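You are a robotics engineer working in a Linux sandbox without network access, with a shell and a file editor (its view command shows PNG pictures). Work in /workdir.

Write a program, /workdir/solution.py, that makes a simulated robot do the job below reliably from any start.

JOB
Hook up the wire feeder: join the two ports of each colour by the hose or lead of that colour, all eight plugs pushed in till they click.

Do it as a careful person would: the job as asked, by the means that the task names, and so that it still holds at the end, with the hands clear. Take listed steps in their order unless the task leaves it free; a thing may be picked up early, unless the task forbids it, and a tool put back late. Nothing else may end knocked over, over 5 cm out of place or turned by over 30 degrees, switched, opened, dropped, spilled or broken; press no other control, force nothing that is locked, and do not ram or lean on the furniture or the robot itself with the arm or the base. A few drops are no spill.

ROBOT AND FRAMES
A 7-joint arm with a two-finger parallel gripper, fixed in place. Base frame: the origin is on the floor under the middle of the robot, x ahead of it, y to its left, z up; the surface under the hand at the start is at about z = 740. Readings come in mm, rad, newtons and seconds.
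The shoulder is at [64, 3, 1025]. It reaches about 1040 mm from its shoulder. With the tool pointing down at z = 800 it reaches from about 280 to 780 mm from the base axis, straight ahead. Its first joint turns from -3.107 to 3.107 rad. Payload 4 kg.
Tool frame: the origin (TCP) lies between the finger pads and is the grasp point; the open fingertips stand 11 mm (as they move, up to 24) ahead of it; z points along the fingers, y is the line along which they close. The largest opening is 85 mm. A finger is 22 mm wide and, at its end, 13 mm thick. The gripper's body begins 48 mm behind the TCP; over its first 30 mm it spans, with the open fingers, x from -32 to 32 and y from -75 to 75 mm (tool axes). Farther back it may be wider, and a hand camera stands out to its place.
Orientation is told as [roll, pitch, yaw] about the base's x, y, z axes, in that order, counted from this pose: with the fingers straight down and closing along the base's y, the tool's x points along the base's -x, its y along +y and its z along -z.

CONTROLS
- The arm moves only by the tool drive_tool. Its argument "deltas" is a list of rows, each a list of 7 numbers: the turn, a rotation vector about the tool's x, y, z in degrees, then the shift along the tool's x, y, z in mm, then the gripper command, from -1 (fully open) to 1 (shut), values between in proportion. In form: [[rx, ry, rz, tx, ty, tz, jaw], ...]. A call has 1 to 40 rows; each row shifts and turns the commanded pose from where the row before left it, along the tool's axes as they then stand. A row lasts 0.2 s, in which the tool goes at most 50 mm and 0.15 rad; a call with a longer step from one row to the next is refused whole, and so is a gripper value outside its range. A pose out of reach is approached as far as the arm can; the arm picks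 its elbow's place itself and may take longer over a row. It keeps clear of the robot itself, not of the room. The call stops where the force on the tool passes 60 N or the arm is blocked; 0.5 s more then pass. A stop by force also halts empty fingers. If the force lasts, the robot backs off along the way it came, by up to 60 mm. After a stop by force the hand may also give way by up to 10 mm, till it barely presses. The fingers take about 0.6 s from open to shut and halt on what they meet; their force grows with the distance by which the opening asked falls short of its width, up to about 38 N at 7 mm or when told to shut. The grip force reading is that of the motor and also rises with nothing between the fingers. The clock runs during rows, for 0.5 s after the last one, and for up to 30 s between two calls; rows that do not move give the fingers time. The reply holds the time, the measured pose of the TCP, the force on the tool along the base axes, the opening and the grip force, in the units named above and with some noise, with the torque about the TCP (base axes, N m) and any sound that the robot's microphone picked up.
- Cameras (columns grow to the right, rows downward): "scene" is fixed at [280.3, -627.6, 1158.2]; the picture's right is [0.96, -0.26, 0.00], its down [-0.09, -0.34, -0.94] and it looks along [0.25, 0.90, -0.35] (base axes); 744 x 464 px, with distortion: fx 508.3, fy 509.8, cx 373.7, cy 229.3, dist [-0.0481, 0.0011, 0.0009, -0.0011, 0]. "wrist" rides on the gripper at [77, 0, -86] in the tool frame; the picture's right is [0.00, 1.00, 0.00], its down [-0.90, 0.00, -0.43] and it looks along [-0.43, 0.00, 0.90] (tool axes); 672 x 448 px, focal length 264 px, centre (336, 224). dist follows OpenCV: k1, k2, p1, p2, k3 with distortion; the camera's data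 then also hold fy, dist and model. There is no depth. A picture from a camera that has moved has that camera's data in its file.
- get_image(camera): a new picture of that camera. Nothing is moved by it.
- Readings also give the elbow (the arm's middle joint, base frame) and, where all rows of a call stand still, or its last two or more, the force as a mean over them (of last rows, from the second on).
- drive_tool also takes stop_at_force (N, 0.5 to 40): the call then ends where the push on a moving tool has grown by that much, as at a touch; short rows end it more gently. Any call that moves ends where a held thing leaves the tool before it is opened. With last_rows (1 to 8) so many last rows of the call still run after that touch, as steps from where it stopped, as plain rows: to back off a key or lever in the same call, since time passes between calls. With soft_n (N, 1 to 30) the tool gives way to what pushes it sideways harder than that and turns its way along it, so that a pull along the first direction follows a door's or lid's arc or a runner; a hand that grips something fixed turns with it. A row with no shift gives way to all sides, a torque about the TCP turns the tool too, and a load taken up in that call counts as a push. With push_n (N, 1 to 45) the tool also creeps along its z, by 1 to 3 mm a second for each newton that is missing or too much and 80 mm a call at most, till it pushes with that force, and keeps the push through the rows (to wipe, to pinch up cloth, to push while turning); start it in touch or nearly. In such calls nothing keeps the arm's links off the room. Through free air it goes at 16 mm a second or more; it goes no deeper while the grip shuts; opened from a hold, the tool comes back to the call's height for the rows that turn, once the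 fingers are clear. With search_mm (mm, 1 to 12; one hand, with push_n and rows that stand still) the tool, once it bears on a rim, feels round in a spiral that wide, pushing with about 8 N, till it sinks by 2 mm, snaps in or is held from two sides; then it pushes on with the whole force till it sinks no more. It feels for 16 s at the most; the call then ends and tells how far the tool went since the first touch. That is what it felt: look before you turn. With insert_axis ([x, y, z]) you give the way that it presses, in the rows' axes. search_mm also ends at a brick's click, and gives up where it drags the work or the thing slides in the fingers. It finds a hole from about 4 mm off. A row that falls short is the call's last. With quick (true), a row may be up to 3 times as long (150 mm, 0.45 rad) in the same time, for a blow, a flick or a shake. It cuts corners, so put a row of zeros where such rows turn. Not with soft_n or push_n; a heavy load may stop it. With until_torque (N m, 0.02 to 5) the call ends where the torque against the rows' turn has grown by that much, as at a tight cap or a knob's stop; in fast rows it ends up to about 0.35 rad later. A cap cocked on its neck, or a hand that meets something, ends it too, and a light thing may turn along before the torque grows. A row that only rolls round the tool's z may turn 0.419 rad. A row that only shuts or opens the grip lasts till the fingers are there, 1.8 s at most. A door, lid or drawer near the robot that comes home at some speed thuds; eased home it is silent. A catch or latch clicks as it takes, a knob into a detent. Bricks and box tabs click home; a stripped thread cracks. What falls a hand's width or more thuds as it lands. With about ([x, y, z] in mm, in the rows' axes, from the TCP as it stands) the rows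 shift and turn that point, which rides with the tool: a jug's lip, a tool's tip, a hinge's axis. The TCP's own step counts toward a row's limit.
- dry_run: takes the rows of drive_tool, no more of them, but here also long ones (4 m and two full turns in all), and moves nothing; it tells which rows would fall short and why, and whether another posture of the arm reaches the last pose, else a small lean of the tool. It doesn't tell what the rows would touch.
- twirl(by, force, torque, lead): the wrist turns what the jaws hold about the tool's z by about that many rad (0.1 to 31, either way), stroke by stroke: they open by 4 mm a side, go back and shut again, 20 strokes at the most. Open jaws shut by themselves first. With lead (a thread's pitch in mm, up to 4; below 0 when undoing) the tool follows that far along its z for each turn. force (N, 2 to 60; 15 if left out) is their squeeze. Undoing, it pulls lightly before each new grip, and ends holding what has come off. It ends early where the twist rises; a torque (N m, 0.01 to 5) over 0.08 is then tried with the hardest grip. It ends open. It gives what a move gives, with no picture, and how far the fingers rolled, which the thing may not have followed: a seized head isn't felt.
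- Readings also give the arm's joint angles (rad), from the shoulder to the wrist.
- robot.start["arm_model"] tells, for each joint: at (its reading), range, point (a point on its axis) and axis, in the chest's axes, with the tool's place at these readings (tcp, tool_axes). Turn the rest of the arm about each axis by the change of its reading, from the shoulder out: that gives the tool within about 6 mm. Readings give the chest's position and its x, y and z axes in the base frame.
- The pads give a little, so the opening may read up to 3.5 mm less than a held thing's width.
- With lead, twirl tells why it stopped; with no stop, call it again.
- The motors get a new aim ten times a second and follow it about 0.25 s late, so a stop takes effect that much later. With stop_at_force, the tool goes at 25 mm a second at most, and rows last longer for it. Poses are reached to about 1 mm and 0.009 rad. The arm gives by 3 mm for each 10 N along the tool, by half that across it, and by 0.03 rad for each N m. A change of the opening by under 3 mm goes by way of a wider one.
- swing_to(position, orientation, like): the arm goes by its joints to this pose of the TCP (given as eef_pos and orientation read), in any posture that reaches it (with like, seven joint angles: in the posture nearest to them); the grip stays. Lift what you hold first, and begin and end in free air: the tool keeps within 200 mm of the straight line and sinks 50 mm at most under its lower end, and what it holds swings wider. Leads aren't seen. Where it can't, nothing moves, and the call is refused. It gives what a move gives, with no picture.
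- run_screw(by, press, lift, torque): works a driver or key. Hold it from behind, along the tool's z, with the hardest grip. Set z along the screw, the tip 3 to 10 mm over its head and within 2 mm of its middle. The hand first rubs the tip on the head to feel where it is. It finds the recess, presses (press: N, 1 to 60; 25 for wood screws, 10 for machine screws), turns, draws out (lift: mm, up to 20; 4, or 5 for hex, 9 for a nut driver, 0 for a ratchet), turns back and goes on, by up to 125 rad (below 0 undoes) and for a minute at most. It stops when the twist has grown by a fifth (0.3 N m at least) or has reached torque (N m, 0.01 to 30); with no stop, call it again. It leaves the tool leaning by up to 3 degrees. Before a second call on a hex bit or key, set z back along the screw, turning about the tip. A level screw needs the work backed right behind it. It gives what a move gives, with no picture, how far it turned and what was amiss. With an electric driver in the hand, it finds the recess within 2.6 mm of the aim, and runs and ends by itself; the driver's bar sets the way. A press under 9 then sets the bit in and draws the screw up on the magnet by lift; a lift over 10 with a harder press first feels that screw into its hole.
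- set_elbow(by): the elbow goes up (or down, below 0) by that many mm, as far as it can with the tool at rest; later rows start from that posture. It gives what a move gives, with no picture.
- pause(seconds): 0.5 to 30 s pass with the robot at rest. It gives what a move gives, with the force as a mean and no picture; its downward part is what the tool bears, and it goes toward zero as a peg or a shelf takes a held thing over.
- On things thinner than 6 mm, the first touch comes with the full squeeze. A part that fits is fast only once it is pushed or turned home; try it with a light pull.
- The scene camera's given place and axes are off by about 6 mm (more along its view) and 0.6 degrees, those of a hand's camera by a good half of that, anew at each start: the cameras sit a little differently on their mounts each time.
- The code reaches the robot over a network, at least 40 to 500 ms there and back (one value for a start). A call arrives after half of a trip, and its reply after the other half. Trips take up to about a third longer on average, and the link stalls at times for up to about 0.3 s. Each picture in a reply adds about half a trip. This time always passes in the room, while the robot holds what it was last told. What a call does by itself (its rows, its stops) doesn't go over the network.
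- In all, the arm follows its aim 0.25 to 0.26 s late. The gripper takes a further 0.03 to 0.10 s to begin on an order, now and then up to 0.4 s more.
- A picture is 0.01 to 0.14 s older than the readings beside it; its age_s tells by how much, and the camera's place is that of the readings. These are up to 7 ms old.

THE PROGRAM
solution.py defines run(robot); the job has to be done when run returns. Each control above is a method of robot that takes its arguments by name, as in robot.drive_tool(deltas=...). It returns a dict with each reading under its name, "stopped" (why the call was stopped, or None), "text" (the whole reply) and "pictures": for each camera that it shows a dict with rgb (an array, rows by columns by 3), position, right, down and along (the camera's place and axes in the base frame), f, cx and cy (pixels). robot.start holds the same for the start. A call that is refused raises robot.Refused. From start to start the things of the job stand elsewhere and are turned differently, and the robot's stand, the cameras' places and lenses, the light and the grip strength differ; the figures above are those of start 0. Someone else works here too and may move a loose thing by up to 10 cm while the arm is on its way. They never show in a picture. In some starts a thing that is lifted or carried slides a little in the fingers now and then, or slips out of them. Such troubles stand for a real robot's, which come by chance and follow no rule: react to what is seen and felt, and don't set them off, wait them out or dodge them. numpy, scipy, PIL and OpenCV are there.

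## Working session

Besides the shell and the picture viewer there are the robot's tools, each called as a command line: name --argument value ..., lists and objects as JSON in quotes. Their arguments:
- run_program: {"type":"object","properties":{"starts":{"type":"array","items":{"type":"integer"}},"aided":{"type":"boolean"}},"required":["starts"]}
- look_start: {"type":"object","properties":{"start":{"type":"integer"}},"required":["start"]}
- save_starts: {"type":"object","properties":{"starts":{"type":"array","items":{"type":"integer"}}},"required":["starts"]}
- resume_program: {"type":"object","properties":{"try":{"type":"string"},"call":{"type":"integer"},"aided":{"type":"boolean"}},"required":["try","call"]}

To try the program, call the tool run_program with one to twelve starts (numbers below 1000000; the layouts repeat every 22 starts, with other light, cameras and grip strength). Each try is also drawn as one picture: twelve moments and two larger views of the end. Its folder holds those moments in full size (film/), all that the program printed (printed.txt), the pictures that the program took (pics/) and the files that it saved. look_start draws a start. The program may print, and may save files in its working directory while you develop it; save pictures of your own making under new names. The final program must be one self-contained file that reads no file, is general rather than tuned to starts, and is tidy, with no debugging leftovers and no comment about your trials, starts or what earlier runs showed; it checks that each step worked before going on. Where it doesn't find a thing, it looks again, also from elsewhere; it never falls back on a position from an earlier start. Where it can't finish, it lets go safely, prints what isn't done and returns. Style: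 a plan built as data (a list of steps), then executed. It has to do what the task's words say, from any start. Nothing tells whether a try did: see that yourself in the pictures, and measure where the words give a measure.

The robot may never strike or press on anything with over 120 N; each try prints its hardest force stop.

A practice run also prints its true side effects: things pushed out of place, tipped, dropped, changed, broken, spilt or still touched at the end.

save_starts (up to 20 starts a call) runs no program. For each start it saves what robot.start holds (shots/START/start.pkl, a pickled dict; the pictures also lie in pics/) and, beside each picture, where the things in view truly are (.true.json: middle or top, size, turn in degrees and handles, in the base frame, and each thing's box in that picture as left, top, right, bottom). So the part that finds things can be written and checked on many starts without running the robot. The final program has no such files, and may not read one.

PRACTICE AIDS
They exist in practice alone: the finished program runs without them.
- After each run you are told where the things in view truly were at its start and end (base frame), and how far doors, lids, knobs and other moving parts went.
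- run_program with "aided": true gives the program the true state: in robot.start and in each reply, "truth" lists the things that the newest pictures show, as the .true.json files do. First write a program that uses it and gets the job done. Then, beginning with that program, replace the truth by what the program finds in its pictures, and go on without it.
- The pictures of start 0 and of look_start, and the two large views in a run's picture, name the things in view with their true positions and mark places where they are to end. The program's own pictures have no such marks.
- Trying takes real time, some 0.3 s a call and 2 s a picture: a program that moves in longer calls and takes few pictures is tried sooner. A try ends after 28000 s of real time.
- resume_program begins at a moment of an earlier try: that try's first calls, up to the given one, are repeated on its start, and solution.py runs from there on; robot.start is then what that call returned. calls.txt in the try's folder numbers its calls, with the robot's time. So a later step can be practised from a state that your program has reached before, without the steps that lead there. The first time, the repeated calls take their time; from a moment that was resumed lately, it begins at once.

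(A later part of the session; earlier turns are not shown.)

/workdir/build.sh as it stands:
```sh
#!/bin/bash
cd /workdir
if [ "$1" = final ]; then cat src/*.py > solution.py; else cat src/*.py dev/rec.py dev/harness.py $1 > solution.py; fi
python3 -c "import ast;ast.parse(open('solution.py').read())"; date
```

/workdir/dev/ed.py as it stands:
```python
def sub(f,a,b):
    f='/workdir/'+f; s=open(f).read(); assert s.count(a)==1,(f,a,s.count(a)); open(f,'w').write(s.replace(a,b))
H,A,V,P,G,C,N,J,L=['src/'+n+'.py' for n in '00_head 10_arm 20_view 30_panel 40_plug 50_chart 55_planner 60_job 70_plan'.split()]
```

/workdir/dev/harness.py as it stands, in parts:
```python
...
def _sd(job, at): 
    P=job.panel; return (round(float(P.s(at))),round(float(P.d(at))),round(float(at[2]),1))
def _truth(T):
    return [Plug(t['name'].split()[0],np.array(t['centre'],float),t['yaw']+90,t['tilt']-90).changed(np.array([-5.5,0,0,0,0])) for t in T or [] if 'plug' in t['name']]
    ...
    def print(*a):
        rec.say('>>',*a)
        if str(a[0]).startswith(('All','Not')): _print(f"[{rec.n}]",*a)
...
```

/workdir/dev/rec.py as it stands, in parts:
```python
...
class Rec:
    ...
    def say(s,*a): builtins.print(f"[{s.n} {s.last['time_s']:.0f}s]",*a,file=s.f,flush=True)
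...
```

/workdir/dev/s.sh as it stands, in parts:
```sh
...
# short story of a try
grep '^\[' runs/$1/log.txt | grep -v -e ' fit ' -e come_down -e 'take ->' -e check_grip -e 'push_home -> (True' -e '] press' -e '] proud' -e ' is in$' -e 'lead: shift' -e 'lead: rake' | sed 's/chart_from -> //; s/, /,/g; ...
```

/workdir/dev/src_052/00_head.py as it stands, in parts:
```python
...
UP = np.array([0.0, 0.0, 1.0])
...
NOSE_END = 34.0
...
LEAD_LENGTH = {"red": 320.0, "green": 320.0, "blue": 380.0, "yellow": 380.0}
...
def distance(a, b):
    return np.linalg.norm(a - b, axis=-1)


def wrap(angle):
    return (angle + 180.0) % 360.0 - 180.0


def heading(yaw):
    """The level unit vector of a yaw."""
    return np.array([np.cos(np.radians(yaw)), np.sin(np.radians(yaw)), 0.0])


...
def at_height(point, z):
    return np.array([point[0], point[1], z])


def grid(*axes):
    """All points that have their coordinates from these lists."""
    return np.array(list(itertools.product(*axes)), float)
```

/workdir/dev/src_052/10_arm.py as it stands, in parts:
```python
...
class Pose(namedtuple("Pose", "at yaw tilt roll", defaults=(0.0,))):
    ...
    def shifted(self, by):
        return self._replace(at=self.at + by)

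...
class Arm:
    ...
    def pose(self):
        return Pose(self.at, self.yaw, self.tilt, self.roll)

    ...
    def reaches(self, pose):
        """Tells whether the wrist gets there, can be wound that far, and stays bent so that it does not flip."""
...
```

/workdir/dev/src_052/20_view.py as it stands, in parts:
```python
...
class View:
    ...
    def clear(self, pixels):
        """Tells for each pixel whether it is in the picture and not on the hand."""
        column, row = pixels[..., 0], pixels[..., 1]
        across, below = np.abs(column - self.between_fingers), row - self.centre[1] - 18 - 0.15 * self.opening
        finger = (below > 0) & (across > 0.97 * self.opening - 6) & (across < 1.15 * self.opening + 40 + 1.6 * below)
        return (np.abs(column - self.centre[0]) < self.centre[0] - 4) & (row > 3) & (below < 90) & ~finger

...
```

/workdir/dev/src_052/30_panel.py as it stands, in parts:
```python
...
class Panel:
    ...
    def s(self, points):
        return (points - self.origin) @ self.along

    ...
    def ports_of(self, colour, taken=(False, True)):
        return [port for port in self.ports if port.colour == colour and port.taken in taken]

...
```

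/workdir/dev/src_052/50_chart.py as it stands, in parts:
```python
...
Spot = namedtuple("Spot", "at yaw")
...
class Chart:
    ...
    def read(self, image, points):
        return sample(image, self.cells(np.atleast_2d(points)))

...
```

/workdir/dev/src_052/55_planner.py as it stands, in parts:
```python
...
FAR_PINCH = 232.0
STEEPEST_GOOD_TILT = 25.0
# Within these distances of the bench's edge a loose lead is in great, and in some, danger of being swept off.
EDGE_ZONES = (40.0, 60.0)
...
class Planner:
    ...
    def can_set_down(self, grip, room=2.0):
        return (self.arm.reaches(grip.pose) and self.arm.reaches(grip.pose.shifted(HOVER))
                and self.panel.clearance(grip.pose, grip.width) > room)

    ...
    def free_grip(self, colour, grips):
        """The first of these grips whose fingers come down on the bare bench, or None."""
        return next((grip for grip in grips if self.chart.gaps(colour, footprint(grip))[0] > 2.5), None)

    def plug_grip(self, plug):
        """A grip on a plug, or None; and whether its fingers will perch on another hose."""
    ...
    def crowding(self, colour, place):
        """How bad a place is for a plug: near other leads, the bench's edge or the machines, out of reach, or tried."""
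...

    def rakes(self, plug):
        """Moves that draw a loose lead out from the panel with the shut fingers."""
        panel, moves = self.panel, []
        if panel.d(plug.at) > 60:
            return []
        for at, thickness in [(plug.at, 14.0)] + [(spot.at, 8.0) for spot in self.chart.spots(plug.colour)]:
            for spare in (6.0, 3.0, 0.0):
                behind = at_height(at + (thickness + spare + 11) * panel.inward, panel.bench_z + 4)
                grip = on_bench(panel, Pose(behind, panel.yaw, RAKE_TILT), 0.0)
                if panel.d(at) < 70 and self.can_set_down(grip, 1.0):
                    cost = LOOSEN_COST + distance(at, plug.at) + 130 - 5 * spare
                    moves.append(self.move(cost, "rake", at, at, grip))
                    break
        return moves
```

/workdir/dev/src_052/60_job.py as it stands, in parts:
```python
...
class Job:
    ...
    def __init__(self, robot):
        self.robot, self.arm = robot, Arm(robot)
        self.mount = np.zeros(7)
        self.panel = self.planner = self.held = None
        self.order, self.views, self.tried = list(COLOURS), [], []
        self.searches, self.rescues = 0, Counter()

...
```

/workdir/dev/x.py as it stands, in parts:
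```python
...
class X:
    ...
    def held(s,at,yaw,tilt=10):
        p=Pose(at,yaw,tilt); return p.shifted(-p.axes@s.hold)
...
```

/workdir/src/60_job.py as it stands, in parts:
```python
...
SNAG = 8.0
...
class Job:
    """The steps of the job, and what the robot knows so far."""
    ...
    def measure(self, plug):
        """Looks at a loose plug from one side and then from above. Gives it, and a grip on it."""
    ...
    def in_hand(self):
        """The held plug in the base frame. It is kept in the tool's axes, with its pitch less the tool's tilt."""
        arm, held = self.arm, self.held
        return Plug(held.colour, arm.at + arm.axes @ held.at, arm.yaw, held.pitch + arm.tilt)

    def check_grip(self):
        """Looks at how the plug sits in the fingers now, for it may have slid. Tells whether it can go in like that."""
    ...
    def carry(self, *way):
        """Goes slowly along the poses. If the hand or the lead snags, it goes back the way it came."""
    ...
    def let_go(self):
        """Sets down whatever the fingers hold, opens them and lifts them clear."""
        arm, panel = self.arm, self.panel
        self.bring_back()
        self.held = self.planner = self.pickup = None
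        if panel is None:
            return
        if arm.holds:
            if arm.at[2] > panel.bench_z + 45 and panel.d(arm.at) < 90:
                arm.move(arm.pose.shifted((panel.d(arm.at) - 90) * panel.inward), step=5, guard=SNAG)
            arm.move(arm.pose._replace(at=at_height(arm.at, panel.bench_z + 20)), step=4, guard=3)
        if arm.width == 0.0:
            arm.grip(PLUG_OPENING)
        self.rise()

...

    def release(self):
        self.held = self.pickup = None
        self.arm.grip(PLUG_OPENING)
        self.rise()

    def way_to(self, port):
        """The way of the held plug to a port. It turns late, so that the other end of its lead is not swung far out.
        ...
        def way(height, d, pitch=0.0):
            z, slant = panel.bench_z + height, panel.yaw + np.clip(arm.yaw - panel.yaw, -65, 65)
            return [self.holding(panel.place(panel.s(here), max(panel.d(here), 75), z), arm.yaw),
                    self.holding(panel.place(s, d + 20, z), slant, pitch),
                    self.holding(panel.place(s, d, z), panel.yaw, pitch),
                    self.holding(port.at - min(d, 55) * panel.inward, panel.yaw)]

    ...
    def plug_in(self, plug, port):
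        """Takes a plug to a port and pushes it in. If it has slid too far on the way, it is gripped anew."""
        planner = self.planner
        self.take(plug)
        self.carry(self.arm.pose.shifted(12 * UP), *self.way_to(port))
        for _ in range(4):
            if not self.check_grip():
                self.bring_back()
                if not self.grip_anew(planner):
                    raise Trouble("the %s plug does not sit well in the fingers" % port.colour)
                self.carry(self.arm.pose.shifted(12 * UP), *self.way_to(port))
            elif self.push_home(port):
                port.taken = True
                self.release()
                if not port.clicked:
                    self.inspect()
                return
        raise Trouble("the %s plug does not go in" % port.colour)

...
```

```bash
cd /workdir && for d in runs/054_*; do echo "== ${d#runs/054_start}"; grep '>>' $d/log.txt | grep -v "no place to take\|Not done\|All eight" | sed 's/^\[\([0-9]*\) [0-9]*s\] >>/\1/; s/, /,/g; s/\.[0-9]*,/,/g; s/\.[0-9]*)/)/g; s/connect: the //' | cut -c1-150 | head -14; done | head -130
```

```text
== 131899
31 SLID ('green',0) 23
44 BACK green [(48,60,749,41),(-159,75,778,0)] -> [(-109,77,749,107),(-415,11,760,-84)] (-438,8,765) -84 
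48 ANEW True (-415,14,748) [(-107,77,749,107),(-415,13,749,-84)]
176 SLID ('yellow',0) 20
189 BACK yellow [(84,162,749,-84),(-239,63,775,179)] -> [(-49,323,638,46),(-164,158,765,61)] (-168,161,765) -122 
192 fingers do not hold the yellow plug by its barrel
289 SLID ('blue',0) 20
302 BACK blue [(226,74,780,1),(-42,222,749,-92)] -> [(449,219,760,98),(243,330,562,-103)] (462,221,766) 97 
305 fingers do not hold the blue plug by its barrel
== 14144
31 SLID ('green',0) 20
44 BACK green [(80,164,749,82),(-158,69,780,0)] -> [(11,189,749,110),(-292,105,762,-79)] (-307,100,766) -79 
48 ANEW True (-293,104,749) [(11,189,749,110),(-293,104,749,-80)]
275 SLID ('yellow',0) 22
288 BACK yellow [(-28,75,780,1),(-294,129,749,-66)] -> [(-48,215,761,138),(-217,341,585,-108)] (-37,227,765) 137 
292 ANEW True (-48,216,749) [(-63,200,749,135),(-221,340,582,-99)]
300 BACK yellow [(-27,76,780,-2),(-102,350,610,-110)] -> [(-49,214,760,136),(-179,344,570,-106)] (-37,227,765) 137 
304 ANEW True (-50,215,749) [(-63,201,749,134),(-179,350,569,-103)]
312 BACK yellow [(-28,74,780,-1),(-89,351,610,-97)] -> [(-48,215,757,142),(-177,342,568,-94)] (-37,227,765) 137 
316 ANEW True (-48,215,750) [(-63,200,749,134),(-178,354,570,-97)]
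324 BACK yellow [(-27,76,780,-1),(-87,351,607,-99)] -> [(-49,215,758,136),(-180,342,568,-94)] (-37,227,765) 137 
328 ANEW True (-49,214,749) [(-63,199,749,137),(-159,351,570,-105)]
330 yellow plug does not go in
335 BACK yellow [(-28,74,780,1),(-104,351,615,-97)] -> [(-48,216,759,138),(-177,342,567,-92)] (-37,227,765) 137 
== 195409
31 SLID ('green',0) 21
46 BACK green [(-87,70,780,3),(-316,232,749,-103)] -> [(-57,71,761,99),(-289,236,751,-94)] (-37,75,764) 97 
50 ANEW True (-57,80,749) [(-53,80,749,98),(-321,220,749,-138)]
81 ANEW True (-292,211,749) [(-86,19,780,0),(-285,208,749,-114)]
106 SLID ('red',0) 23
120 BACK red [(336,152,749,83),(87,74,780,-1)] -> [(349,122,749,105),(39,80,762,-94)] (19,81,766) -94 
124 ANEW True (39,80,749) [(351,121,749,104),(40,80,749,-94)]
200 SLID ('yellow',0) 19
216 BACK yellow [(30,254,749,102),(-239,73,780,-1)] -> [(30,219,749,95),(-342,280,760,-122)] (-354,288,766) -122 
220 ANEW True (-342,256,749) [(32,219,749,96),(-342,256,749,-122)]
250 ANEW True (-3,231,749) [(-8,230,749,110),(-239,20,779,0)]
272 SLID ('blue',0) 23
285 BACK blue [(294,223,749,91),(30,76,778,0)] -> [(306,244,749,98),(-71,262,761,-107)] (-89,266,766) -107 
289 ANEW True (-71,262,750) [(305,244,749,97),(-72,262,749,-107)]
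== 310576
81 SLID ('green',1) 22
94 ANEW True (-84,78,749) [(-85,97,749,2),(-159,20,780,0)]
100 ANEW True (-86,73,748) [(-86,86,749,0),(-159,20,780,0)]
106 ANEW True (-86,67,750) [(-86,71,749,0),(-159,20,780,0)]
125 RESCUE yellow shift 509 (-49,298,749)
205 SLID ('yellow',0) 23
219 BACK yellow [(-29,76,780,0),(-70,351,603,-142)] -> [(-35,239,761,89)] (-17,238,766) 90 
223 ANEW True (-36,237,748) [(-59,241,750,75)]
231 BACK yellow [(-28,79,778,0),(-101,346,607,-88)] -> [(-36,238,759,91)] (-17,238,766) 90 
235 ANEW True (-37,236,748) [(-61,241,749,75)]
243 BACK yellow [(-27,81,779,4),(-95,349,606,-73)] -> [(-36,236,756,138)] (-17,238,766) 90 
247 ANEW True (-38,239,750) [(-64,244,749,72)]
255 BACK yellow [(-23,82,778,-12),(-80,345,604,-74)] -> [(-40,241,759,81)] (-17,238,766) 90 
259 ANEW True (-38,238,749) [(-52,239,749,-105)]
== 388036
70 ANEW True (312,82,748) [(315,81,749,77)]
92 SLID ('green',0) 22
107 BACK green [(-86,70,779,0),(-310,134,749,-67)] -> [(0,169,760,102),(-289,172,751,-57)] (16,171,765) 102 
111 ANEW True (1,168,748) [(-1,167,749,103),(-312,167,749,-85)]
143 ANEW True (-306,147,749) [(-85,21,780,0),(-306,147,749,-93)]
165 SLID ('yellow',0) 21
178 BACK yellow [(-28,77,780,0),(-80,353,605,-139)] -> [(19,237,761,101),(-169,331,541,-105)] (35,240,765) 101 
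182 ANEW True (20,236,749) [(-6,235,749,86),(-134,349,495,-89)]
190 BACK yellow [(-26,81,779,-4),(-100,349,605,-90)] -> [(13,238,758,97),(-150,333,523,-66)] (35,240,765) 101 
193 fingers do not hold the yellow plug by its barrel
301 ANEW True (421,134,748) [(422,134,749,80),(62,120,749,-76)]
== 40960
43 ANEW True (351,60,748) [(346,62,749,76),(37,39,749,-77)]
174 SLID ('green',0) 21
189 BACK green [(-86,73,779,0),(-316,205,749,-93)] -> [(-83,121,760,82),(-381,217,749,-108)] (-64,118,765) 83 
193 ANEW True (-82,120,748) [(-83,120,749,82),(-381,217,749,-107)]
216 SLID ('green',1) 22
228 ANEW True (-160,77,748) [(-86,20,780,0),(-160,92,749,-1)]
234 ANEW True (-159,68,749) [(-86,20,780,0),(-159,73,749,0)]
254 SLID ('yellow',0) 20
267 BACK yellow [(-28,76,779,1),(-80,354,607,-137)] -> [(-45,274,760,97),(-207,317,494,-91)] (-30,276,765) 97 
271 ANEW True (-45,259,748) [(-76,259,750,84),(-173,359,461,-161)]
274 yellow plug is not seen between the fingers
279 BACK yellow [(-28,88,772,2),(-121,348,598,-111)] -> [(-56,271,752,99),(-215,316,495,-80)] (-30,276,765) 97 
== 501992
43 ANEW True (350,60,749) [(343,61,749,77),(34,38,749,-77)]
140 SLID ('green',0) 22
154 BACK green [(-85,72,779,0),(-318,213,749,-96)] -> [(-68,84,761,92),(-347,213,749,-129)] (-49,84,766) 93 
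158 ANEW True (-66,84,749) [(-67,84,749,92),(-368,167,749,-111)]
180 SLID ('green',1) 22
192 ANEW True (-158,77,748) [(-86,21,780,-1),(-159,87,749,1)]
216 SLID ('yellow',0) 23
229 BACK yellow [(-28,78,780,-1),(-77,354,605,-139)] -> [(-50,163,761,72),(-208,343,566,-117)] (-32,156,766) 73 
232 fingers do not hold the yellow plug by its barrel
327 SLID ('blue',0) 20
339 BACK blue [(301,269,749,107),(30,75,780,1)] -> [(216,354,603,138),(83,147,760,-100)] (66,150,766) -101 
343 ANEW True (76,148,749) [(212,361,584,121),(100,145,749,-91)]
351 BACK blue [(92,344,609,105),(29,81,777,2)] -> [(221,349,599,115),(88,147,759,-100)] (66,150,766) -101 
354 fingers do not hold the blue plug by its barrel
== 556591
91 SLID ('green',0) 22
103 BACK green [(-87,72,780,2),(-327,139,749,-74)] -> [(-38,81,761,90),(-288,186,751,-74)] (-20,82,766) 89 
107 ANEW True (-38,82,748) [(-51,82,749,89),(-315,189,749,-71)]
115 BACK green [(-85,63,780,0),(-318,179,749,-86)] -> [(-27,81,763,89),(-316,192,749,-122)] (-20,82,766) 89 
119 ANEW True (-26,82,748) [(-26,82,749,89),(-317,191,749,-123)]
177 SLID ('yellow',0) 20
191 BACK yellow [(-28,75,779,0),(-97,344,611,-136)] -> [(-131,235,761,92)] (-116,235,766) 92 
195 ANEW True (-131,234,748) [(-157,237,749,78),(-248,343,484,-96)]
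204 BACK yellow [(-30,79,774,35),(-91,352,605,-85)] -> [(-135,233,756,120)] (-116,235,766) 92 
208 ANEW True (-132,235,748) [(-145,235,749,-100),(-245,348,483,-58)]
217 BACK yellow [(-31,70,772,124),(-106,354,615,-52)] -> [(-127,231,755,-142)] (-116,235,766) 92 
221 ANEW True (-133,236,747) [(-162,240,749,72),(-248,345,474,-78)]
225 yellow plug is not seen between the fingers
230 BACK yellow [(-30,82,772,61),(-86,349,602,-72)] -> [(-136,233,754,147)] (-116,235,766) 92 
== 721083
115 SLID ('green',0) 20
130 BACK green [(-87,69,779,2),(-338,155,749,-85)] -> [(-42,73,759,99),(-346,127,749,-113)] (-24,77,765) 98 
134 ANEW True (-40,82,748) [(-40,81,749,98),(-347,126,749,-113)]
158 SLID ('green',1) 21
173 ANEW True (-159,75,749) [(-86,21,780,-1),(-158,80,749,0)]
196 SLID ('blue',0) 22
212 BACK blue [(102,351,613,143),(31,76,781,-1)] -> [(137,323,522,98),(-42,255,761,-100)] (-58,257,765) -101 
215 fingers do not hold the blue plug by its barrel
== 827823
68 ANEW True (301,132,749) [(302,132,749,89),(89,19,779,0)]
90 SLID ('green',0) 22
106 BACK green [(66,204,749,90),(-159,72,780,-1)] -> [(-104,153,749,118),(-406,81,759,-98)] (-425,85,766) -97 
110 ANEW True (-406,80,749) [(-105,153,749,116),(-408,80,749,-97)]
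184 SLID ('blue',0) 21
196 BACK blue [(88,351,608,146),(30,77,780,-2)] -> [(179,326,538,100),(-5,232,761,-99)] (-21,235,765) -98 
199 fingers do not hold the blue plug by its barrel
296 SLID ('yellow',0) 23
310 BACK yellow [(-29,77,780,2),(-293,224,749,-90)] -> [(-39,134,761,83),(-393,265,749,-120)] (-19,131,766) 82 
314 ANEW True (-40,133,749) [(-40,134,750,83),(-394,268,749,-117)]
```

```bash
cd /workdir && for d in 14144 931517 983355; do echo "== $d"; grep '>>' runs/054_start$d/log.txt | grep -v "no place to take\|Not done\|All eight" | sed 's/^\[\([0-9]*\) [0-9]*s\] >>/\1/; s/, /,/g; s/\.[0-9]*,/,/g; s/\.[0-9]*)/)/g; s/connect: the //' | cut -c1-130 | grep -v "ANEW True\|green" | tail -n 12; done; grep -n -B7 -A1 "60 N\|passed\|over 60" runs/054_start983355/log.txt | cut -c1-190 | sed 's/ q6=.*q7=[-0-9.]*//' | head -14
```

```text
== 14144
275 SLID ('yellow',0) 22
288 BACK yellow [(-28,75,780,1),(-294,129,749,-66)] -> [(-48,215,761,138),(-217,341,585,-108)] (-37,227,765) 137 
300 BACK yellow [(-27,76,780,-2),(-102,350,610,-110)] -> [(-49,214,760,136),(-179,344,570,-106)] (-37,227,765) 137 
312 BACK yellow [(-28,74,780,-1),(-89,351,610,-97)] -> [(-48,215,757,142),(-177,342,568,-94)] (-37,227,765) 137 
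324 BACK yellow [(-27,76,780,-1),(-87,351,607,-99)] -> [(-49,215,758,136),(-180,342,568,-94)] (-37,227,765) 137 
330 yellow plug does not go in
335 BACK yellow [(-28,74,780,1),(-104,351,615,-97)] -> [(-48,216,759,138),(-177,342,567,-92)] (-37,227,765) 137 
== 931517
31 SLID ('red',0) 20
46 BACK red [(166,71,779,3),(-53,60,749,-49)] -> [(315,59,760,94),(3,82,749,-101)] (329,59,766) 93 
173 SLID ('yellow',0) 20
187 BACK yellow [(20,147,749,67),(-239,76,780,0)] -> [(8,165,749,98),(-370,138,762,-92)] (-386,138,766) -93 
242 SLID ('blue',0) 21
258 BACK blue [(45,352,605,140),(29,76,776,-1)] -> [(-25,184,758,-94)] (-42,184,765) -93 
270 BACK blue [(76,342,609,101),(29,80,779,8)] -> [(-22,186,759,-86)] (-42,184,765) -93 
273 fingers do not hold the blue plug by its barrel
== 983355
213 BACK blue [(103,352,612,148),(31,75,780,-3)] -> [(151,346,578,128),(-5,167,762,-90)] (-22,167,766) -88 
216 fingers do not hold the blue plug by its barrel
227 RESCUE blue shift 480 (82,298,749)
260 fingers do not hold the blue plug by its barrel
272 RESCUE blue shift 485 (107,296,749)
294 blue plug does not lie as it was charted
355 SLID ('yellow',0) 20
371 BACK yellow [(-27,74,778,1)] -> [(-103,220,760,99)] (-85,223,765) 99 
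384 BACK yellow [(-26,78,779,-1)] -> [(-102,220,759,98)] (-85,223,765) 99 
397 BACK yellow [(-27,80,777,-5)] -> [(-102,221,757,103)] (-85,223,765) 99 
400 fingers do not hold the yellow plug by its barrel
413 RESCUE yellow shift 500 (-211,296,749)
386-[254 563s] measure -> ((104, 151, 749.0), 0, 'tilt', 5.0, 'w', 28.0, 'roll', 0.0, 'perch', True)
387-   255 564.9 drive 2  p[351.2, 285.4, 796.5] o[0.2, -5.2, 36.7] F[-0.1, -0.8, -0.4] w28.8 
388-   256 566.0 drive 2  p[351.4, 284.9, 798.0] o[0.2, -5.3, 36.7] F[-0.4, 0.3, 0.4] w28.8 
389-   257 567.1 drive 2  p[351.1, 284.9, 796.5] o[0.0, -4.8, 36.7] F[-0.7, 0.3, -0.4] w28.8 
390-   258 569.1 drive 6 stop_at_force=4 p[353.0, 285.1, 773.7] o[0.0, -4.8, 36.7] F[1.2, 0.4, 3.0] w28.8 
391-   259 570.4 drive 12 stop_at_force=2.5 p[353.1, 284.8, 773.0] o[0.0, -4.8, 36.7] F[0.2, 0.6, 2.1] w28.8 stopped in row 3: the force on the tool changed by as much as
392-[259 570s] come_down -> 8.2
393:   260 572.0 drive 1  p[351.7, 287.6, 782.6] o[0.3, -5.0, 36.6] F[-1.6, -1.4, 3.4] w4.5 stopped in row 1: the force on the tool passed its limit at 60 N (the readings
394-[260 572s] >> connect: the fingers do not hold the blue plug by its barrel
```

```bash
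cd /workdir && cp dev/src_052/*.py src/ && python3 - <<'E'
exec(open('dev/ed.py').read())
sub(J,"self.panel = self.planner = self.held = None","self.panel = self.planner = self.held = self.haul = None")
sub(J,'''        """Sets down whatever the fingers hold, opens them and lifts them clear."""
        arm, panel = self.arm, self.panel
        self.held = self.planner = None
        if panel is None:
            return
        if arm.holds:
            if arm.at[2] > panel.bench_z + 45 and panel.d(arm.at) < 90:
                arm.move(arm.pose.shifted((panel.d(arm.at) - 90) * panel.inward), step=5, guard=SNAG)
''','''        """Sets down whatever the fingers hold, opens them and lifts them clear. A hanging lead is hauled in first."""
        arm, panel, haul = self.arm, self.panel, self.haul
        self.held = self.planner = self.haul = None
        if panel is None:
            return
        if arm.holds:
            if arm.at[2] > panel.bench_z + 45 and panel.d(arm.at) < 90:
                arm.move(arm.pose.shifted((panel.d(arm.at) - 90) * panel.inward), step=5, guard=SNAG)
            if haul:
                arm.move(*haul, step=5.0, turn=3.0, guard=SNAG)
''')
sub(J,'''    def release(self):
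        self.held = None''','''    def release(self):
        self.held = self.haul = None''')
sub(J,'''        self.carry(self.arm.pose.shifted(12 * UP), *self.way_to(port))
        for _ in range(4):
            if not self.check_grip():
                if not self.grip_anew(planner):
''','''        self.carry(self.arm.pose.shifted(12 * UP), *self.way_to(port))
        self.haul = planner.haul_from(port, self.arm.pose)
        for _ in range(4):
            if not self.check_grip():
                if self.haul or not self.grip_anew(planner):
''')
sub(N,'''STEEPEST_GOOD_TILT = 25.0
''','''HAUL_HEIGHT = 270.0
STEEPEST_GOOD_TILT = 25.0
''')
sub(N,'''    def rakes(self, plug):''','''    def haul_from(self, port, pose):
        """A way to lay down again a lead whose first plug is held before a port; None if it can be let go there.

        The far end of a long lead may hang off the bench. It is lifted over the edge and drawn along the panel.
        """
        panel, colour, ways = self.panel, port.colour, []
        far_end = port.at - (LEAD_LENGTH[colour] - NOSE_END) * panel.inward
        if panel.ports_of(colour, [True]) or self.chart.read(self.chart.inland, far_end)[0] > 0:
            return None
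        top = pose._replace(at=panel.place(panel.s(port.at), 80, panel.bench_z + HAUL_HEIGHT))
        for side, along, d in grid((-1, 1), np.arange(220, 381, 20), np.arange(90, 211, 20)):
            place = Spot(panel.place(panel.s(port.at) + side * along, d, self.chart.z), panel.yaw + 90 * side)
            end = pose._replace(at=place.at + 35 * UP, yaw=place.yaw)
            turned = end._replace(at=at_height(end.at - 150 * heading(end.yaw), top.at[2]))
            if self.arm.reaches(turned) and self.arm.reaches(end):
                ways.append((self.crowding(colour, place) + (abs(d - 130) - along) / 2, [top, turned, end]))
        return min(ways, key=lambda entry: entry[0])[1] if ways else None

    def rakes(self, plug):''')
E
cat > dev/slid2.py <<'E'


# development: grip plugs at their front, unknown to the program; log where the lead lies after it is hauled in
def RESUME(job):
    import random
    rec=job.robot; rnd=random.Random(int(rec.start['pictures']['wrist']['rgb'].astype(int).sum()))
    seen=set(); measure=Job.measure
    def measure2(self,plug):
        plug,grip=measure(self,plug); key=(plug.colour,len(self.panel.ports_of(plug.colour,[True])))
        if key not in seen and grip.pose.tilt<23 and grip.width<=28 and not self.planner.plug_grip(plug)[1] and key[1]==0 and (key[0] in('blue','yellow') or rnd.random()<0.5):
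            by=rnd.uniform(19,23); g=grip._replace(pose=grip.pose.shifted(by*heading(plug.yaw)))
            if self.planner.free_grip(plug.colour,[g]) and self.planner.can_set_down(g):
                rec.say('>> SLID',key,round(by)); grip=g
                plug=plug._replace(at=plug.at+by*heading(plug.yaw))
            seen.add(key)
        return plug,grip
    Job.measure=measure2
    def where(self,c):
        rec.get_image(camera='scene')
        return [_sd(self,t.at)+(round(wrap(t.yaw-self.panel.yaw)),) for t in _truth(rec.truth) if t.colour==c]
    let_go=Job.let_go
    def let_go2(self):
        c=self.held and self.held.colour; haul=self.haul; arm=self.arm
        if haul and arm.holds:
            move=arm.move; W=[where(self,c)]
            def move2(*way,**k):
                if len(way)==3 and way[0] is haul[0]:
                    for p in way:
                        ok=move(p,**k); W.append(where(self,c) if ok else 'STOP')
                        if not ok: return False
                    return True
                return move(*way,**k)
            arm.move=move2; let_go(self); arm.move=move
            rec.say('>> HAUL',c,*W,'=>',where(self,c))
        else: let_go(self)
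    Job.let_go=let_go2
    anew=Job.grip_anew
    def grip_anew(self,*a):
        r=anew(self,*a); rec.say('>> ANEW',r,_sd(self,self.in_hand().at),where(self,self.held.colour)); return r
    Job.grip_anew=grip_anew
E
./build.sh dev/slid2.py
python3 - <<'E'
import glob,re
for f in sorted(glob.glob('/workdir/runs/0[345]*/log.txt')):
    if f.startswith('/workdir/runs/054'): continue
    L=open(f).read().split('\n'); seen={}; cur=None; act=None
    end=[l for l in L if 'All eight' in l or 'Not done' in l]
    for i,l in enumerate(L):
        m=re.search(r"\] (plug_in|shift|rake) \('?(\w+)",l)
        if m: act,cur=m.groups(); j=i
        if 'push_home -> (True' in l: seen[cur]=seen.get(cur,0)+1
        if '>> connect' in l and act=='plug_in' and cur in('blue','yellow') and not seen.get(cur) and re.search('snag|go in|not seen|sit well|stopped|short',l): print(f[14:-8],cur,l[-40:],i-j,'OK' if end and 'All' in end[-1] else 'FAIL')
E
```

```text
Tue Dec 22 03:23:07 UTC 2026
037_start342 yellow onnect: the hand or the lead has snagged 18 FAIL
038_start353 yellow  connect: the yellow plug does not go in 74 FAIL
038_start371 yellow  connect: the yellow plug does not go in 75 OK
039_start375 yellow  connect: the yellow plug does not go in 79 OK
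039_start381 blue >> connect: the blue plug does not go in 78 OK
039_start390 yellow  connect: the yellow plug does not go in 95 OK
```

run_program --starts '[501992,310576,131899,931517,556591,983355,388036,827823,721083,14144]' --aided true

```text
start 501992: the program ran to its end; ended at 1592 s after 836 calls; force stops 0; side effects: hu blue lead a on the floor; hu blue lead b on the floor; hu yellow lead b on the floor; picture: runs/055_start501992/film.png
truly, at the start (base frame, mm): red water hose middle [627.0, 449.0, 744.0]; red hose plug middle [666.0, 607.0, 749.0], turned -12.0 degrees; red hose plug middle [597.0, 290.0, 749.0], turned 168.0 degrees; blue water hose middle [511.0, 471.0, 744.0]; blue hose plug middle [521.0, 664.0, 749.0], turned 2.0 degrees; blue hose plug middle [533.0, 279.0, 749.0], turned -178.0 degrees; green gas hose middle [575.0, -6.0, 744.0]; green hose plug middle [571.0, 157.0, 749.0], turned 3.0 degrees; green hose plug middle [588.0, -168.0, 749.0], turned -177.0 degrees; yellow control lead middle [444.0, -7.0, 744.0]; yellow plug middle [502.0, 177.0, 749.0], turned -13.0 degrees; yellow plug middle [418.0, -198.0, 749.0], turned 167.0 degrees
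truly, at the end (base frame, mm): red water hose middle [547.0, 326.0, 771.0]; red hose plug middle [637.0, 365.0, 780.0], turned -91.0 degrees; red hose plug middle [637.0, 287.0, 780.0], turned -90.0 degrees; blue water hose middle [440.0, -37.0, 14.0]; blue hose plug middle [282.0, -147.0, 9.0], turned -55.0 degrees; green gas hose middle [546.0, 80.0, 771.0]; green hose plug middle [637.0, 113.0, 780.0], turned -91.0 degrees; green hose plug middle [637.0, 40.0, 780.0], turned -90.0 degrees; yellow control lead middle [295.0, 38.0, 29.0]; yellow plug middle [170.0, -47.0, 55.0], turned -36.0 degrees
[836] Not done: a yellow port has no plug; a yellow port has no plug; a blue port has no plug; a blue port has no plug.

start 310576: the program ran to its end; ended at 1112 s after 638 calls; force stops 0; side effects: hu yellow lead b on the floor; picture: runs/055_start310576/film.png
truly, at the start (base frame, mm): red water hose middle [593.0, 437.0, 744.0]; red hose plug middle [575.0, 599.0, 749.0], turned 8.0 degrees; red hose plug middle [620.0, 277.0, 749.0], turned -172.0 degrees; blue water hose middle [502.0, 466.0, 744.0]; blue hose plug middle [488.0, 659.0, 749.0], turned 9.0 degrees; blue hose plug middle [547.0, 278.0, 749.0], turned -171.0 degrees; green gas hose middle [628.0, -33.0, 744.0]; green hose plug middle [625.0, 129.0, 749.0], turned 3.0 degrees; green hose plug middle [639.0, -195.0, 749.0], turned -178.0 degrees; yellow control lead middle [430.0, -35.0, 744.0]; yellow plug middle [461.0, 155.0, 749.0], turned -5.0 degrees; yellow plug middle [430.0, -229.0, 749.0], turned 175.0 degrees
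truly, at the end (base frame, mm): red water hose middle [547.0, 326.0, 771.0]; red hose plug middle [637.0, 365.0, 780.0], turned -90.0 degrees; red hose plug middle [637.0, 287.0, 780.0], turned -90.0 degrees; blue water hose middle [545.0, 327.0, 764.0]; blue hose plug middle [637.0, 229.0, 780.0], turned 90.0 degrees; blue hose plug middle [637.0, 425.0, 780.0], turned 89.0 degrees; green gas hose middle [546.0, 79.0, 771.0]; green hose plug middle [637.0, 113.0, 780.0], turned -90.0 degrees; green hose plug middle [637.0, 40.0, 780.0], turned -90.0 degrees; yellow plug middle [173.0, 41.0, 56.0], turned -57.0 degrees
[638] Not done: a yellow port has no plug; a yellow port has no plug.

start 131899: the program ran to its end; ended at 1559 s after 828 calls; force stops 0; side effects: hu blue lead a on the floor; hu yellow lead a on the floor; hu yellow lead b on the floor; picture: runs/055_start131899/film.png
truly, at the start (base frame, mm): red water hose middle [577.0, 449.0, 744.0]; red hose plug middle [574.0, 612.0, 749.0], turned 3.0 degrees; red hose plug middle [589.0, 287.0, 749.0], turned -177.0 degrees; blue water hose middle [474.0, 436.0, 744.0]; blue hose plug middle [435.0, 625.0, 749.0], turned 17.0 degrees; blue hose plug middle [544.0, 256.0, 749.0], turned -164.0 degrees; green gas hose middle [620.0, -65.0, 744.0]; green hose plug middle [608.0, 97.0, 749.0], turned 6.0 degrees; green hose plug middle [641.0, -226.0, 749.0], turned -174.0 degrees; yellow control lead middle [472.0, 80.0, 744.0]; yellow plug middle [436.0, 270.0, 749.0], turned 16.0 degrees; yellow plug middle [539.0, -101.0, 749.0], turned -164.0 degrees
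truly, at the end (base frame, mm): red water hose middle [547.0, 325.0, 771.0]; red hose plug middle [638.0, 365.0, 780.0], turned -90.0 degrees; red hose plug middle [638.0, 287.0, 780.0], turned -90.0 degrees; blue water hose middle [297.0, -165.0, 20.0]; blue hose plug middle [424.0, -68.0, 9.0], turned 145.0 degrees; blue hose plug middle [171.0, -87.0, 57.0], turned -148.0 degrees; green gas hose middle [546.0, 75.0, 770.0]; green hose plug middle [637.0, 113.0, 780.0], turned -90.0 degrees; green hose plug middle [637.0, 39.0, 780.0], turned -89.0 degrees; yellow control lead middle [300.0, -247.0, 8.0]; yellow plug middle [383.0, -423.0, 9.0], turned 17.0 degrees; yellow plug middle [237.0, -63.0, 9.0], turned -157.0 degrees
[828] Not done: a yellow port has no plug; a yellow port has no plug; a blue port has no plug; a blue port has no plug.

start 931517: the program ran to its end; ended at 1434 s after 884 calls; force stops 0; side effects: hu blue lead a on the floor; hu yellow lead a on the floor; hu yellow lead b on the floor; picture: runs/055_start931517/film.png
truly, at the start (base frame, mm): red water hose middle [602.0, 356.0, 744.0]; red hose plug middle [596.0, 519.0, 749.0], turned 4.0 degrees; red hose plug middle [618.0, 194.0, 749.0], turned -176.0 degrees; blue water hose middle [457.0, 349.0, 744.0]; blue hose plug middle [476.0, 541.0, 749.0], turned -1.0 degrees; blue hose plug middle [470.0, 156.0, 749.0], turned 179.0 degrees; green gas hose middle [597.0, -48.0, 744.0]; green hose plug middle [619.0, 113.0, 749.0], turned -6.0 degrees; green hose plug middle [583.0, -210.0, 749.0], turned 174.0 degrees; yellow control lead middle [514.0, 24.0, 744.0]; yellow plug middle [549.0, 214.0, 749.0], turned -5.0 degrees; yellow plug middle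 [512.0, -169.0, 749.0], turned 174.0 degrees
truly, at the end (base frame, mm): red water hose middle [547.0, 325.0, 769.0]; red hose plug middle [637.0, 365.0, 780.0], turned -91.0 degrees; red hose plug middle [637.0, 287.0, 780.0], turned -90.0 degrees; green gas hose middle [546.0, 80.0, 770.0]; green hose plug middle [637.0, 114.0, 780.0], turned -92.0 degrees; green hose plug middle [637.0, 40.0, 780.0], turned -90.0 degrees
[884] Not done: a yellow port has no plug; a yellow port has no plug; a blue port has no plug; a blue port has no plug.

start 556591: the program ran to its end; ended at 1102 s after 575 calls; force stops 0; side effects: hu yellow lead b on the floor; picture: runs/055_start556591/film.png
truly, at the start (base frame, mm): red water hose middle [581.0, 456.0, 744.0]; red hose plug middle [568.0, 618.0, 749.0], turned 6.0 degrees; red hose plug middle [603.0, 294.0, 749.0], turned -174.0 degrees; blue water hose middle [488.0, 470.0, 744.0]; blue hose plug middle [503.0, 662.0, 749.0], turned 0.0 degrees; blue hose plug middle [506.0, 277.0, 749.0], turned -180.0 degrees; green gas hose middle [563.0, 3.0, 744.0]; green hose plug middle [570.0, 165.0, 749.0], turned -1.0 degrees; green hose plug middle [565.0, -159.0, 749.0], turned 179.0 degrees; yellow control lead middle [493.0, -68.0, 744.0]; yellow plug middle [452.0, 121.0, 749.0], turned 17.0 degrees; yellow plug middle [564.0, -247.0, 749.0], turned -163.0 degrees
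truly, at the end (base frame, mm): red water hose middle [547.0, 325.0, 771.0]; red hose plug middle [638.0, 365.0, 780.0], turned -90.0 degrees; red hose plug middle [637.0, 287.0, 779.0], turned -90.0 degrees; blue water hose middle [541.0, 327.0, 767.0]; blue hose plug middle [638.0, 425.0, 780.0], turned -90.0 degrees; blue hose plug middle [638.0, 229.0, 780.0], turned -90.0 degrees; green gas hose middle [546.0, 79.0, 770.0]; green hose plug middle [637.0, 113.0, 780.0], turned -90.0 degrees; green hose plug middle [637.0, 40.0, 780.0], turned -90.0 degrees
[575] Not done: a yellow port has no plug; a yellow port has no plug.

start 983355: the program ran to its end; ended at 1538 s after 812 calls; force stops 0; side effects: hu yellow lead a on the floor; hu yellow lead b on the floor; picture: runs/055_start983355/film.png
truly, at the start (base frame, mm): red water hose middle [358.0, 461.0, 744.0]; red hose plug middle [278.0, 602.0, 749.0], turned 31.0 degrees; red hose plug middle [446.0, 324.0, 749.0], turned -149.0 degrees; blue water hose middle [273.0, 317.0, 744.0]; blue hose plug middle [146.0, 462.0, 749.0], turned 46.0 degrees; blue hose plug middle [423.0, 195.0, 749.0], turned -134.0 degrees; green gas hose middle [633.0, 147.0, 744.0]; green hose plug middle [506.0, 249.0, 749.0], turned 53.0 degrees; green hose plug middle [765.0, 52.0, 749.0], turned -127.0 degrees; yellow control lead middle [566.0, 2.0, 744.0]; yellow plug middle [411.0, 118.0, 749.0], turned 58.0 degrees; yellow plug middle [737.0, -87.0, 749.0], turned -122.0 degrees
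truly, at the end (base frame, mm): red water hose middle [367.0, 335.0, 771.0]; red hose plug middle [404.0, 426.0, 780.0], turned -46.0 degrees; red hose plug middle [460.0, 371.0, 780.0], turned -45.0 degrees; blue water hose middle [363.0, 330.0, 768.0]; blue hose plug middle [501.0, 330.0, 780.0], turned -45.0 degrees; blue hose plug middle [362.0, 468.0, 780.0], turned -45.0 degrees; green gas hose middle [539.0, 166.0, 769.0]; green hose plug middle [583.0, 248.0, 780.0], turned -46.0 degrees; green hose plug middle [635.0, 196.0, 780.0], turned -45.0 degrees
[812] Not done: a yellow port has no plug; a yellow port has no plug.

start 388036: the program ran to its end; ended at 1059 s after 615 calls; force stops 0; side effects: hu yellow lead a on the floor; hu yellow lead b on the floor; picture: runs/055_start388036/film.png
truly, at the start (base frame, mm): red water hose middle [627.0, 300.0, 744.0]; red hose plug middle [643.0, 461.0, 749.0], turned -1.0 degrees; red hose plug middle [585.0, 143.0, 749.0], turned 160.0 degrees; blue water hose middle [542.0, 497.0, 744.0]; blue hose plug middle [587.0, 685.0, 749.0], turned -8.0 degrees; blue hose plug middle [533.0, 304.0, 749.0], turned 177.0 degrees; green gas hose middle [515.0, 43.0, 744.0]; green hose plug middle [483.0, 203.0, 749.0], turned 13.0 degrees; green hose plug middle [556.0, -114.0, 749.0], turned -167.0 degrees; yellow control lead middle [442.0, 25.0, 744.0]; yellow plug middle [413.0, 216.0, 749.0], turned 13.0 degrees; yellow plug middle [503.0, -158.0, 749.0], turned -167.0 degrees
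truly, at the end (base frame, mm): red water hose middle [547.0, 326.0, 770.0]; red hose plug middle [638.0, 365.0, 780.0], turned -90.0 degrees; red hose plug middle [638.0, 287.0, 780.0], turned -90.0 degrees; blue water hose middle [541.0, 326.0, 766.0]; blue hose plug middle [638.0, 424.0, 780.0], turned -89.0 degrees; blue hose plug middle [638.0, 229.0, 780.0], turned -90.0 degrees; green gas hose middle [546.0, 79.0, 771.0]; green hose plug middle [638.0, 113.0, 780.0], turned -90.0 degrees; green hose plug middle [637.0, 40.0, 780.0], turned -90.0 degrees; yellow control lead middle [305.0, -43.0, 8.0]
[615] Not done: a yellow port has no plug; a yellow port has no plug.

start 827823: the program ran to its end; ended at 1278 s after 650 calls; force stops 0; side effects: hu yellow lead b on the floor; picture: runs/055_start827823/film.png
truly, at the start (base frame, mm): red water hose middle [572.0, 444.0, 744.0]; red hose plug middle [617.0, 600.0, 749.0], turned -14.0 degrees; red hose plug middle [536.0, 285.0, 749.0], turned 166.0 degrees; blue water hose middle [404.0, 374.0, 744.0]; blue hose plug middle [436.0, 565.0, 749.0], turned -5.0 degrees; blue hose plug middle [405.0, 181.0, 749.0], turned 175.0 degrees; green gas hose middle [537.0, -53.0, 744.0]; green hose plug middle [564.0, 107.0, 749.0], turned -8.0 degrees; green hose plug middle [519.0, -215.0, 749.0], turned 172.0 degrees; yellow control lead middle [430.0, -37.0, 744.0]; yellow plug middle [485.0, 148.0, 749.0], turned -12.0 degrees; yellow plug middle [406.0, -229.0, 749.0], turned 168.0 degrees
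truly, at the end (base frame, mm): red water hose middle [497.0, 324.0, 771.0]; red hose plug middle [588.0, 365.0, 780.0], turned -90.0 degrees; red hose plug middle [588.0, 287.0, 780.0], turned -90.0 degrees; blue water hose middle [492.0, 329.0, 786.0]; blue hose plug middle [588.0, 425.0, 780.0], turned -89.0 degrees; blue hose plug middle [588.0, 229.0, 780.0], turned -102.0 degrees; green gas hose middle [496.0, 78.0, 770.0]; green hose plug middle [587.0, 113.0, 780.0], turned -90.0 degrees; green hose plug middle [587.0, 40.0, 780.0], turned -90.0 degrees
[650] Not done: a yellow port has no plug; a yellow port has no plug.

start 721083: the program ran to its end; ended at 1057 s after 530 calls; force stops 0; side effects: none; picture: runs/055_start721083/film.png
truly, at the start (base frame, mm): red water hose middle [641.0, 456.0, 744.0]; red hose plug middle [688.0, 611.0, 749.0], turned -15.0 degrees; red hose plug middle [603.0, 298.0, 749.0], turned 165.0 degrees; blue water hose middle [432.0, 347.0, 744.0]; blue hose plug middle [499.0, 529.0, 749.0], turned -15.0 degrees; blue hose plug middle [396.0, 158.0, 749.0], turned 165.0 degrees; green gas hose middle [602.0, 2.0, 744.0]; green hose plug middle [581.0, 163.0, 749.0], turned 9.0 degrees; green hose plug middle [632.0, -158.0, 749.0], turned -171.0 degrees; yellow control lead middle [467.0, 78.0, 744.0]; yellow plug middle [465.0, 271.0, 749.0], turned 6.0 degrees; yellow plug middle [502.0, -112.0, 749.0], turned -175.0 degrees
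truly, at the end (base frame, mm): red water hose middle [547.0, 325.0, 773.0]; red hose plug middle [638.0, 365.0, 780.0], turned -90.0 degrees; red hose plug middle [638.0, 287.0, 780.0], turned -90.0 degrees; blue water hose middle [541.0, 327.0, 780.0]; blue hose plug middle [637.0, 424.0, 780.0], turned -89.0 degrees; blue hose plug middle [637.0, 229.0, 780.0], turned -92.0 degrees; green gas hose middle [548.0, 72.0, 768.0]; green hose plug middle [637.0, 113.0, 780.0], turned -91.0 degrees; green hose plug middle [637.0, 40.0, 780.0], turned -90.0 degrees; yellow control lead middle [540.0, 68.0, 768.0]; yellow plug middle [637.0, 170.0, 780.0], turned -88.0 degrees; yellow plug middle [637.0, -39.0, 780.0], turned -92.0 degrees
[530] All eight plugs are in.

start 14144: the program ran to its end; ended at 1266 s after 561 calls; force stops 0; side effects: hu yellow lead b on the floor; picture: runs/055_start14144/film.png
truly, at the start (base frame, mm): red water hose middle [436.0, 331.0, 744.0]; red hose plug middle [474.0, 489.0, 749.0], turned -12.0 degrees; red hose plug middle [407.0, 171.0, 749.0], turned 168.0 degrees; blue water hose middle [543.0, 443.0, 744.0]; blue hose plug middle [584.0, 632.0, 749.0], turned -7.0 degrees; blue hose plug middle [534.0, 250.0, 749.0], turned 173.0 degrees; green gas hose middle [464.0, 111.0, 744.0]; green hose plug middle [439.0, 271.0, 749.0], turned 11.0 degrees; green hose plug middle [499.0, -48.0, 749.0], turned -169.0 degrees; yellow control lead middle [521.0, 54.0, 744.0]; yellow plug middle [487.0, 244.0, 749.0], turned 15.0 degrees; yellow plug middle [587.0, -128.0, 749.0], turned -165.0 degrees
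truly, at the end (base frame, mm): red water hose middle [497.0, 374.0, 772.0]; red hose plug middle [588.0, 415.0, 780.0], turned -90.0 degrees; red hose plug middle [588.0, 336.0, 780.0], turned -89.0 degrees; blue water hose middle [491.0, 377.0, 766.0]; blue hose plug middle [588.0, 475.0, 780.0], turned -90.0 degrees; blue hose plug middle [588.0, 279.0, 780.0], turned -90.0 degrees; green gas hose middle [496.0, 128.0, 771.0]; green hose plug middle [588.0, 163.0, 780.0], turned -90.0 degrees; green hose plug middle [587.0, 90.0, 780.0], turned -90.0 degrees; yellow control lead middle [276.0, -177.0, 22.0]; yellow plug middle [175.0, -58.0, 56.0], turned 10.0 degrees
[561] Not done: a yellow port has no plug; a yellow port has no plug.
```

```bash
cd /workdir && for d in runs/055_*; do echo "== ${d#runs/055_start}"; grep '>>' $d/log.txt | grep -v "no place to take\|Not done\|All eight\|sit well\|green\|'red'\|ANEW" | sed 's/^\[\([0-9]*\) [0-9]*s\] >>/\1/; s/, /,/g; s/\.[0-9]*,/,/g; s/\.[0-9]*)/)/g; s/connect: the //' | grep -v SLID | cut -c1-260 | head -5; done | head -60
```

```text
== 131899
85 hand or the lead has snagged
97 RESCUE red plug_in 200 (614,84,749)
220 HAUL yellow [(-29,74,779,-1),(-46,349,606,-145)] [(-28,94,993,-1),(-19,315,706,163)] [(-241,130,991,-90),(-103,316,730,124)] [(-390,130,765,-90),(-96,329,713,111)] => [(-166,638,9,-17),(-252,247,9,169)]
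336 HAUL blue [(84,353,610,149),(30,74,780,-2)] [(27,315,706,-165),(31,96,993,-2)] [(-57,315,724,147),(-184,130,992,-91)] [(-86,345,668,145),(-334,131,766,-91)] => [(-261,225,9,-125),(-280,483,55,-57)]
== 14144
253 HAUL yellow [(-28,75,777,0),(-260,316,731,-129)] [(-27,96,991,0),(-21,317,701,164)] [(-241,130,990,-89),(-113,316,721,114)] [(-391,131,765,-89),(-96,331,712,110)] => [(-311,425,56,98)]
== 310576
172 connect: something is under the fingers beside the blue plug
212 HAUL blue [(227,74,780,0),(-21,209,749,-81)] [(227,92,993,0),(235,281,766,152)] [(128,129,989,-89),(226,260,757,100)] [(-21,130,765,-89),(275,328,715,113)] => [(-18,103,749,128),(263,334,680,3)]
220 RESCUE blue plug_in 15 (217,298,748)
324 HAUL yellow [(-29,78,780,0),(-88,348,602,-137)] [(-27,101,992,0)] [(-239,131,991,-90),(-121,316,722,112)] [(-388,132,764,-89),(-102,334,701,105)] => [(-162,484,55,38)]
== 388036
225 HAUL yellow [(-28,75,779,-1),(-87,351,608,-143)] [(-28,95,992,-1),(-23,315,706,165)] [(-241,131,993,-90),(-105,312,739,127)] [(-390,130,766,-90),(-96,329,715,113)] => [(-345,478,9,54)]
== 501992
229 HAUL yellow [(-27,75,779,1),(-55,354,605,-146)] [(-28,96,992,1),(-22,315,706,165)] [(-241,130,993,-89),(-108,312,739,127)] [(-390,131,766,-89),(-95,329,713,111)] => [(-252,483,55,59),(-276,249,9,119)]
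344 HAUL blue [(130,348,622,140),(30,75,780,0)] [(24,315,708,-164),(30,95,993,0)] [(-52,317,725,147),(-185,130,992,-89)] [(-88,345,666,143),(-335,130,766,-89)] => [(-346,377,9,34)]
== 556591
170 connect: something is under the fingers beside the blue plug
267 HAUL yellow [(-28,75,780,1),(-101,344,612,-137)] [(-27,97,993,1),(-23,314,705,162)] [(-241,130,992,-89),(-109,313,736,126)] [(-391,131,765,-89),(-93,329,714,110)] => [(-226,481,55,24)]
== 721083
248 HAUL blue [(131,347,619,139),(32,77,780,-1)] [(27,315,706,-163),(31,98,992,-1)] [(-49,316,727,150),(-182,129,994,-90)] [(-85,347,668,146),(-333,128,766,-90)] => [(-268,181,749,172)]
256 RESCUE blue shift 535 (-247,298,749)
278 blue plug does not lie as it was charted
287 RESCUE blue shift 552 (-227,298,749)
342 HAUL blue [(149,346,606,103),(231,75,776,-130)] [(221,322,704,77),(231,94,990,-130)] [(194,319,707,-2),(10,185,989,145)] [(77,341,593,40),(-141,185,763,145)] => [(-22,339,464,68),(-79,209,750,-170)]
== 827823
182 HAUL blue [(97,351,609,146),(31,77,780,-1)] [(27,315,704,-163),(33,99,992,-1)] [(-65,315,722,149),(-181,129,991,-90)] [(-85,345,666,144),(-331,130,766,-90)] => [(-266,178,749,177)]
190 RESCUE blue shift 497 (-247,298,749)
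322 HAUL yellow [(-28,77,780,2),(-294,232,749,-91)] [(-29,97,992,2),(-95,274,754,154)] [(-240,131,992,-88),(-101,274,760,119)] [(-389,131,767,-88),(-90,328,714,109)] => [(-236,428,55,70)]
== 931517
277 HAUL yellow [(-28,74,779,0),(-287,244,749,-96)] [(-28,97,992,0),(-12,314,703,159)] [(-242,130,991,-90),(-110,316,723,114)] [(-392,130,766,-90),(-96,328,715,105)] => [(-268,581,9,19)]
392 HAUL blue [(96,350,611,144),(30,75,779,0)] [(25,314,705,-164),(31,98,993,0)] [(-63,313,737,153),(-183,111,992,-90)] [(-68,342,699,169),(-332,112,766,-90)] => [(-230,487,55,-130)]
== 983355
258 HAUL blue [(300,219,749,87),(30,77,779,0)] [(29,97,993,0)] [(117,316,729,-114),(242,128,992,89)] [(393,132,765,91)] => [(397,141,749,57)]
266 RESCUE blue shift 510 (156,298,749)
388 fingers do not hold the blue plug by its barrel
411 fingers do not hold the blue plug by its barrel
504 HAUL yellow [(-29,73,779,1)] [(-28,96,991,1)] [(-243,131,994,-89),(-113,312,739,124)] [(-393,131,766,-89),(-100,330,710,110)] => [(-15,578,9,-23)]
```

```bash
cd /workdir && python3 - <<'E'
exec(open('dev/ed.py').read())
s=open(N).read(); a=s.index("    def haul_from"); b=s.index("    def rakes(self, plug)")
s=s[:a]+'''    def haul_from(self, port, pose):
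        """A way to lay down again a lead whose first plug is held before a port; None if it can be let go there.

        The far end of a long lead may hang off the bench. The lead is lifted clear and laid out along the panel.
        """
        panel, colour, ways = self.panel, port.colour, []
        length, height = LEAD_LENGTH[colour], panel.bench_z + LEAD_LENGTH[colour] + 30
        overhang = port.at - (length - NOSE_END) * panel.inward
        if panel.ports_of(colour, [True]) or self.chart.read(self.chart.inland, overhang)[0] > 0:
            return None
        top = pose._replace(at=panel.place(0.6 * panel.s(port.at), 100, height))
        for side, s, d, turn in grid((-1, 1), np.arange(300, 461, 20), np.arange(110, 211, 20), (78, 84, 90)):
            near = Spot(panel.place(side * s, d, self.chart.z), panel.yaw + side * turn)
            far = Spot(near.at - length * heading(near.yaw), near.yaw + 180)
            end = pose._replace(at=near.at + 35 * UP, yaw=near.yaw)
            turned = end._replace(at=at_height(end.at - 0.6 * length * heading(end.yaw), height))
            if self.arm.reaches(turned) and self.arm.reaches(end) and self.chart.read(self.chart.inland, far.at)[0] > 80:
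                cost = self.crowding(colour, near) + self.crowding(colour, far) / 2 + distance(near.at, port.at) / 4
                ways.append((cost, [top, turned, end]))
        return min(ways, key=lambda entry: entry[0])[1] if ways else None

'''+s[b:]
s=s.replace("HAUL_HEIGHT = 270.0\n","")
open(N,'w').write(s)
t=open('dev/slid2.py').read()
t=t.replace("rec.say('>> HAUL',c,*W,'=>',where(self,c))","rec.pause(seconds=2); w=where(self,c); rec.say('>> HAUL',c,*W,'=>',w)\n            if not w or min(x[2] for x in w)<300: raise KeyError('lost')")
t=t.replace("rnd.random()<0.5","rnd.random()<0.0")
open('dev/slid2.py','w').write(t)
E
./build.sh dev/slid2.py
```

```text
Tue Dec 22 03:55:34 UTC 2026
```

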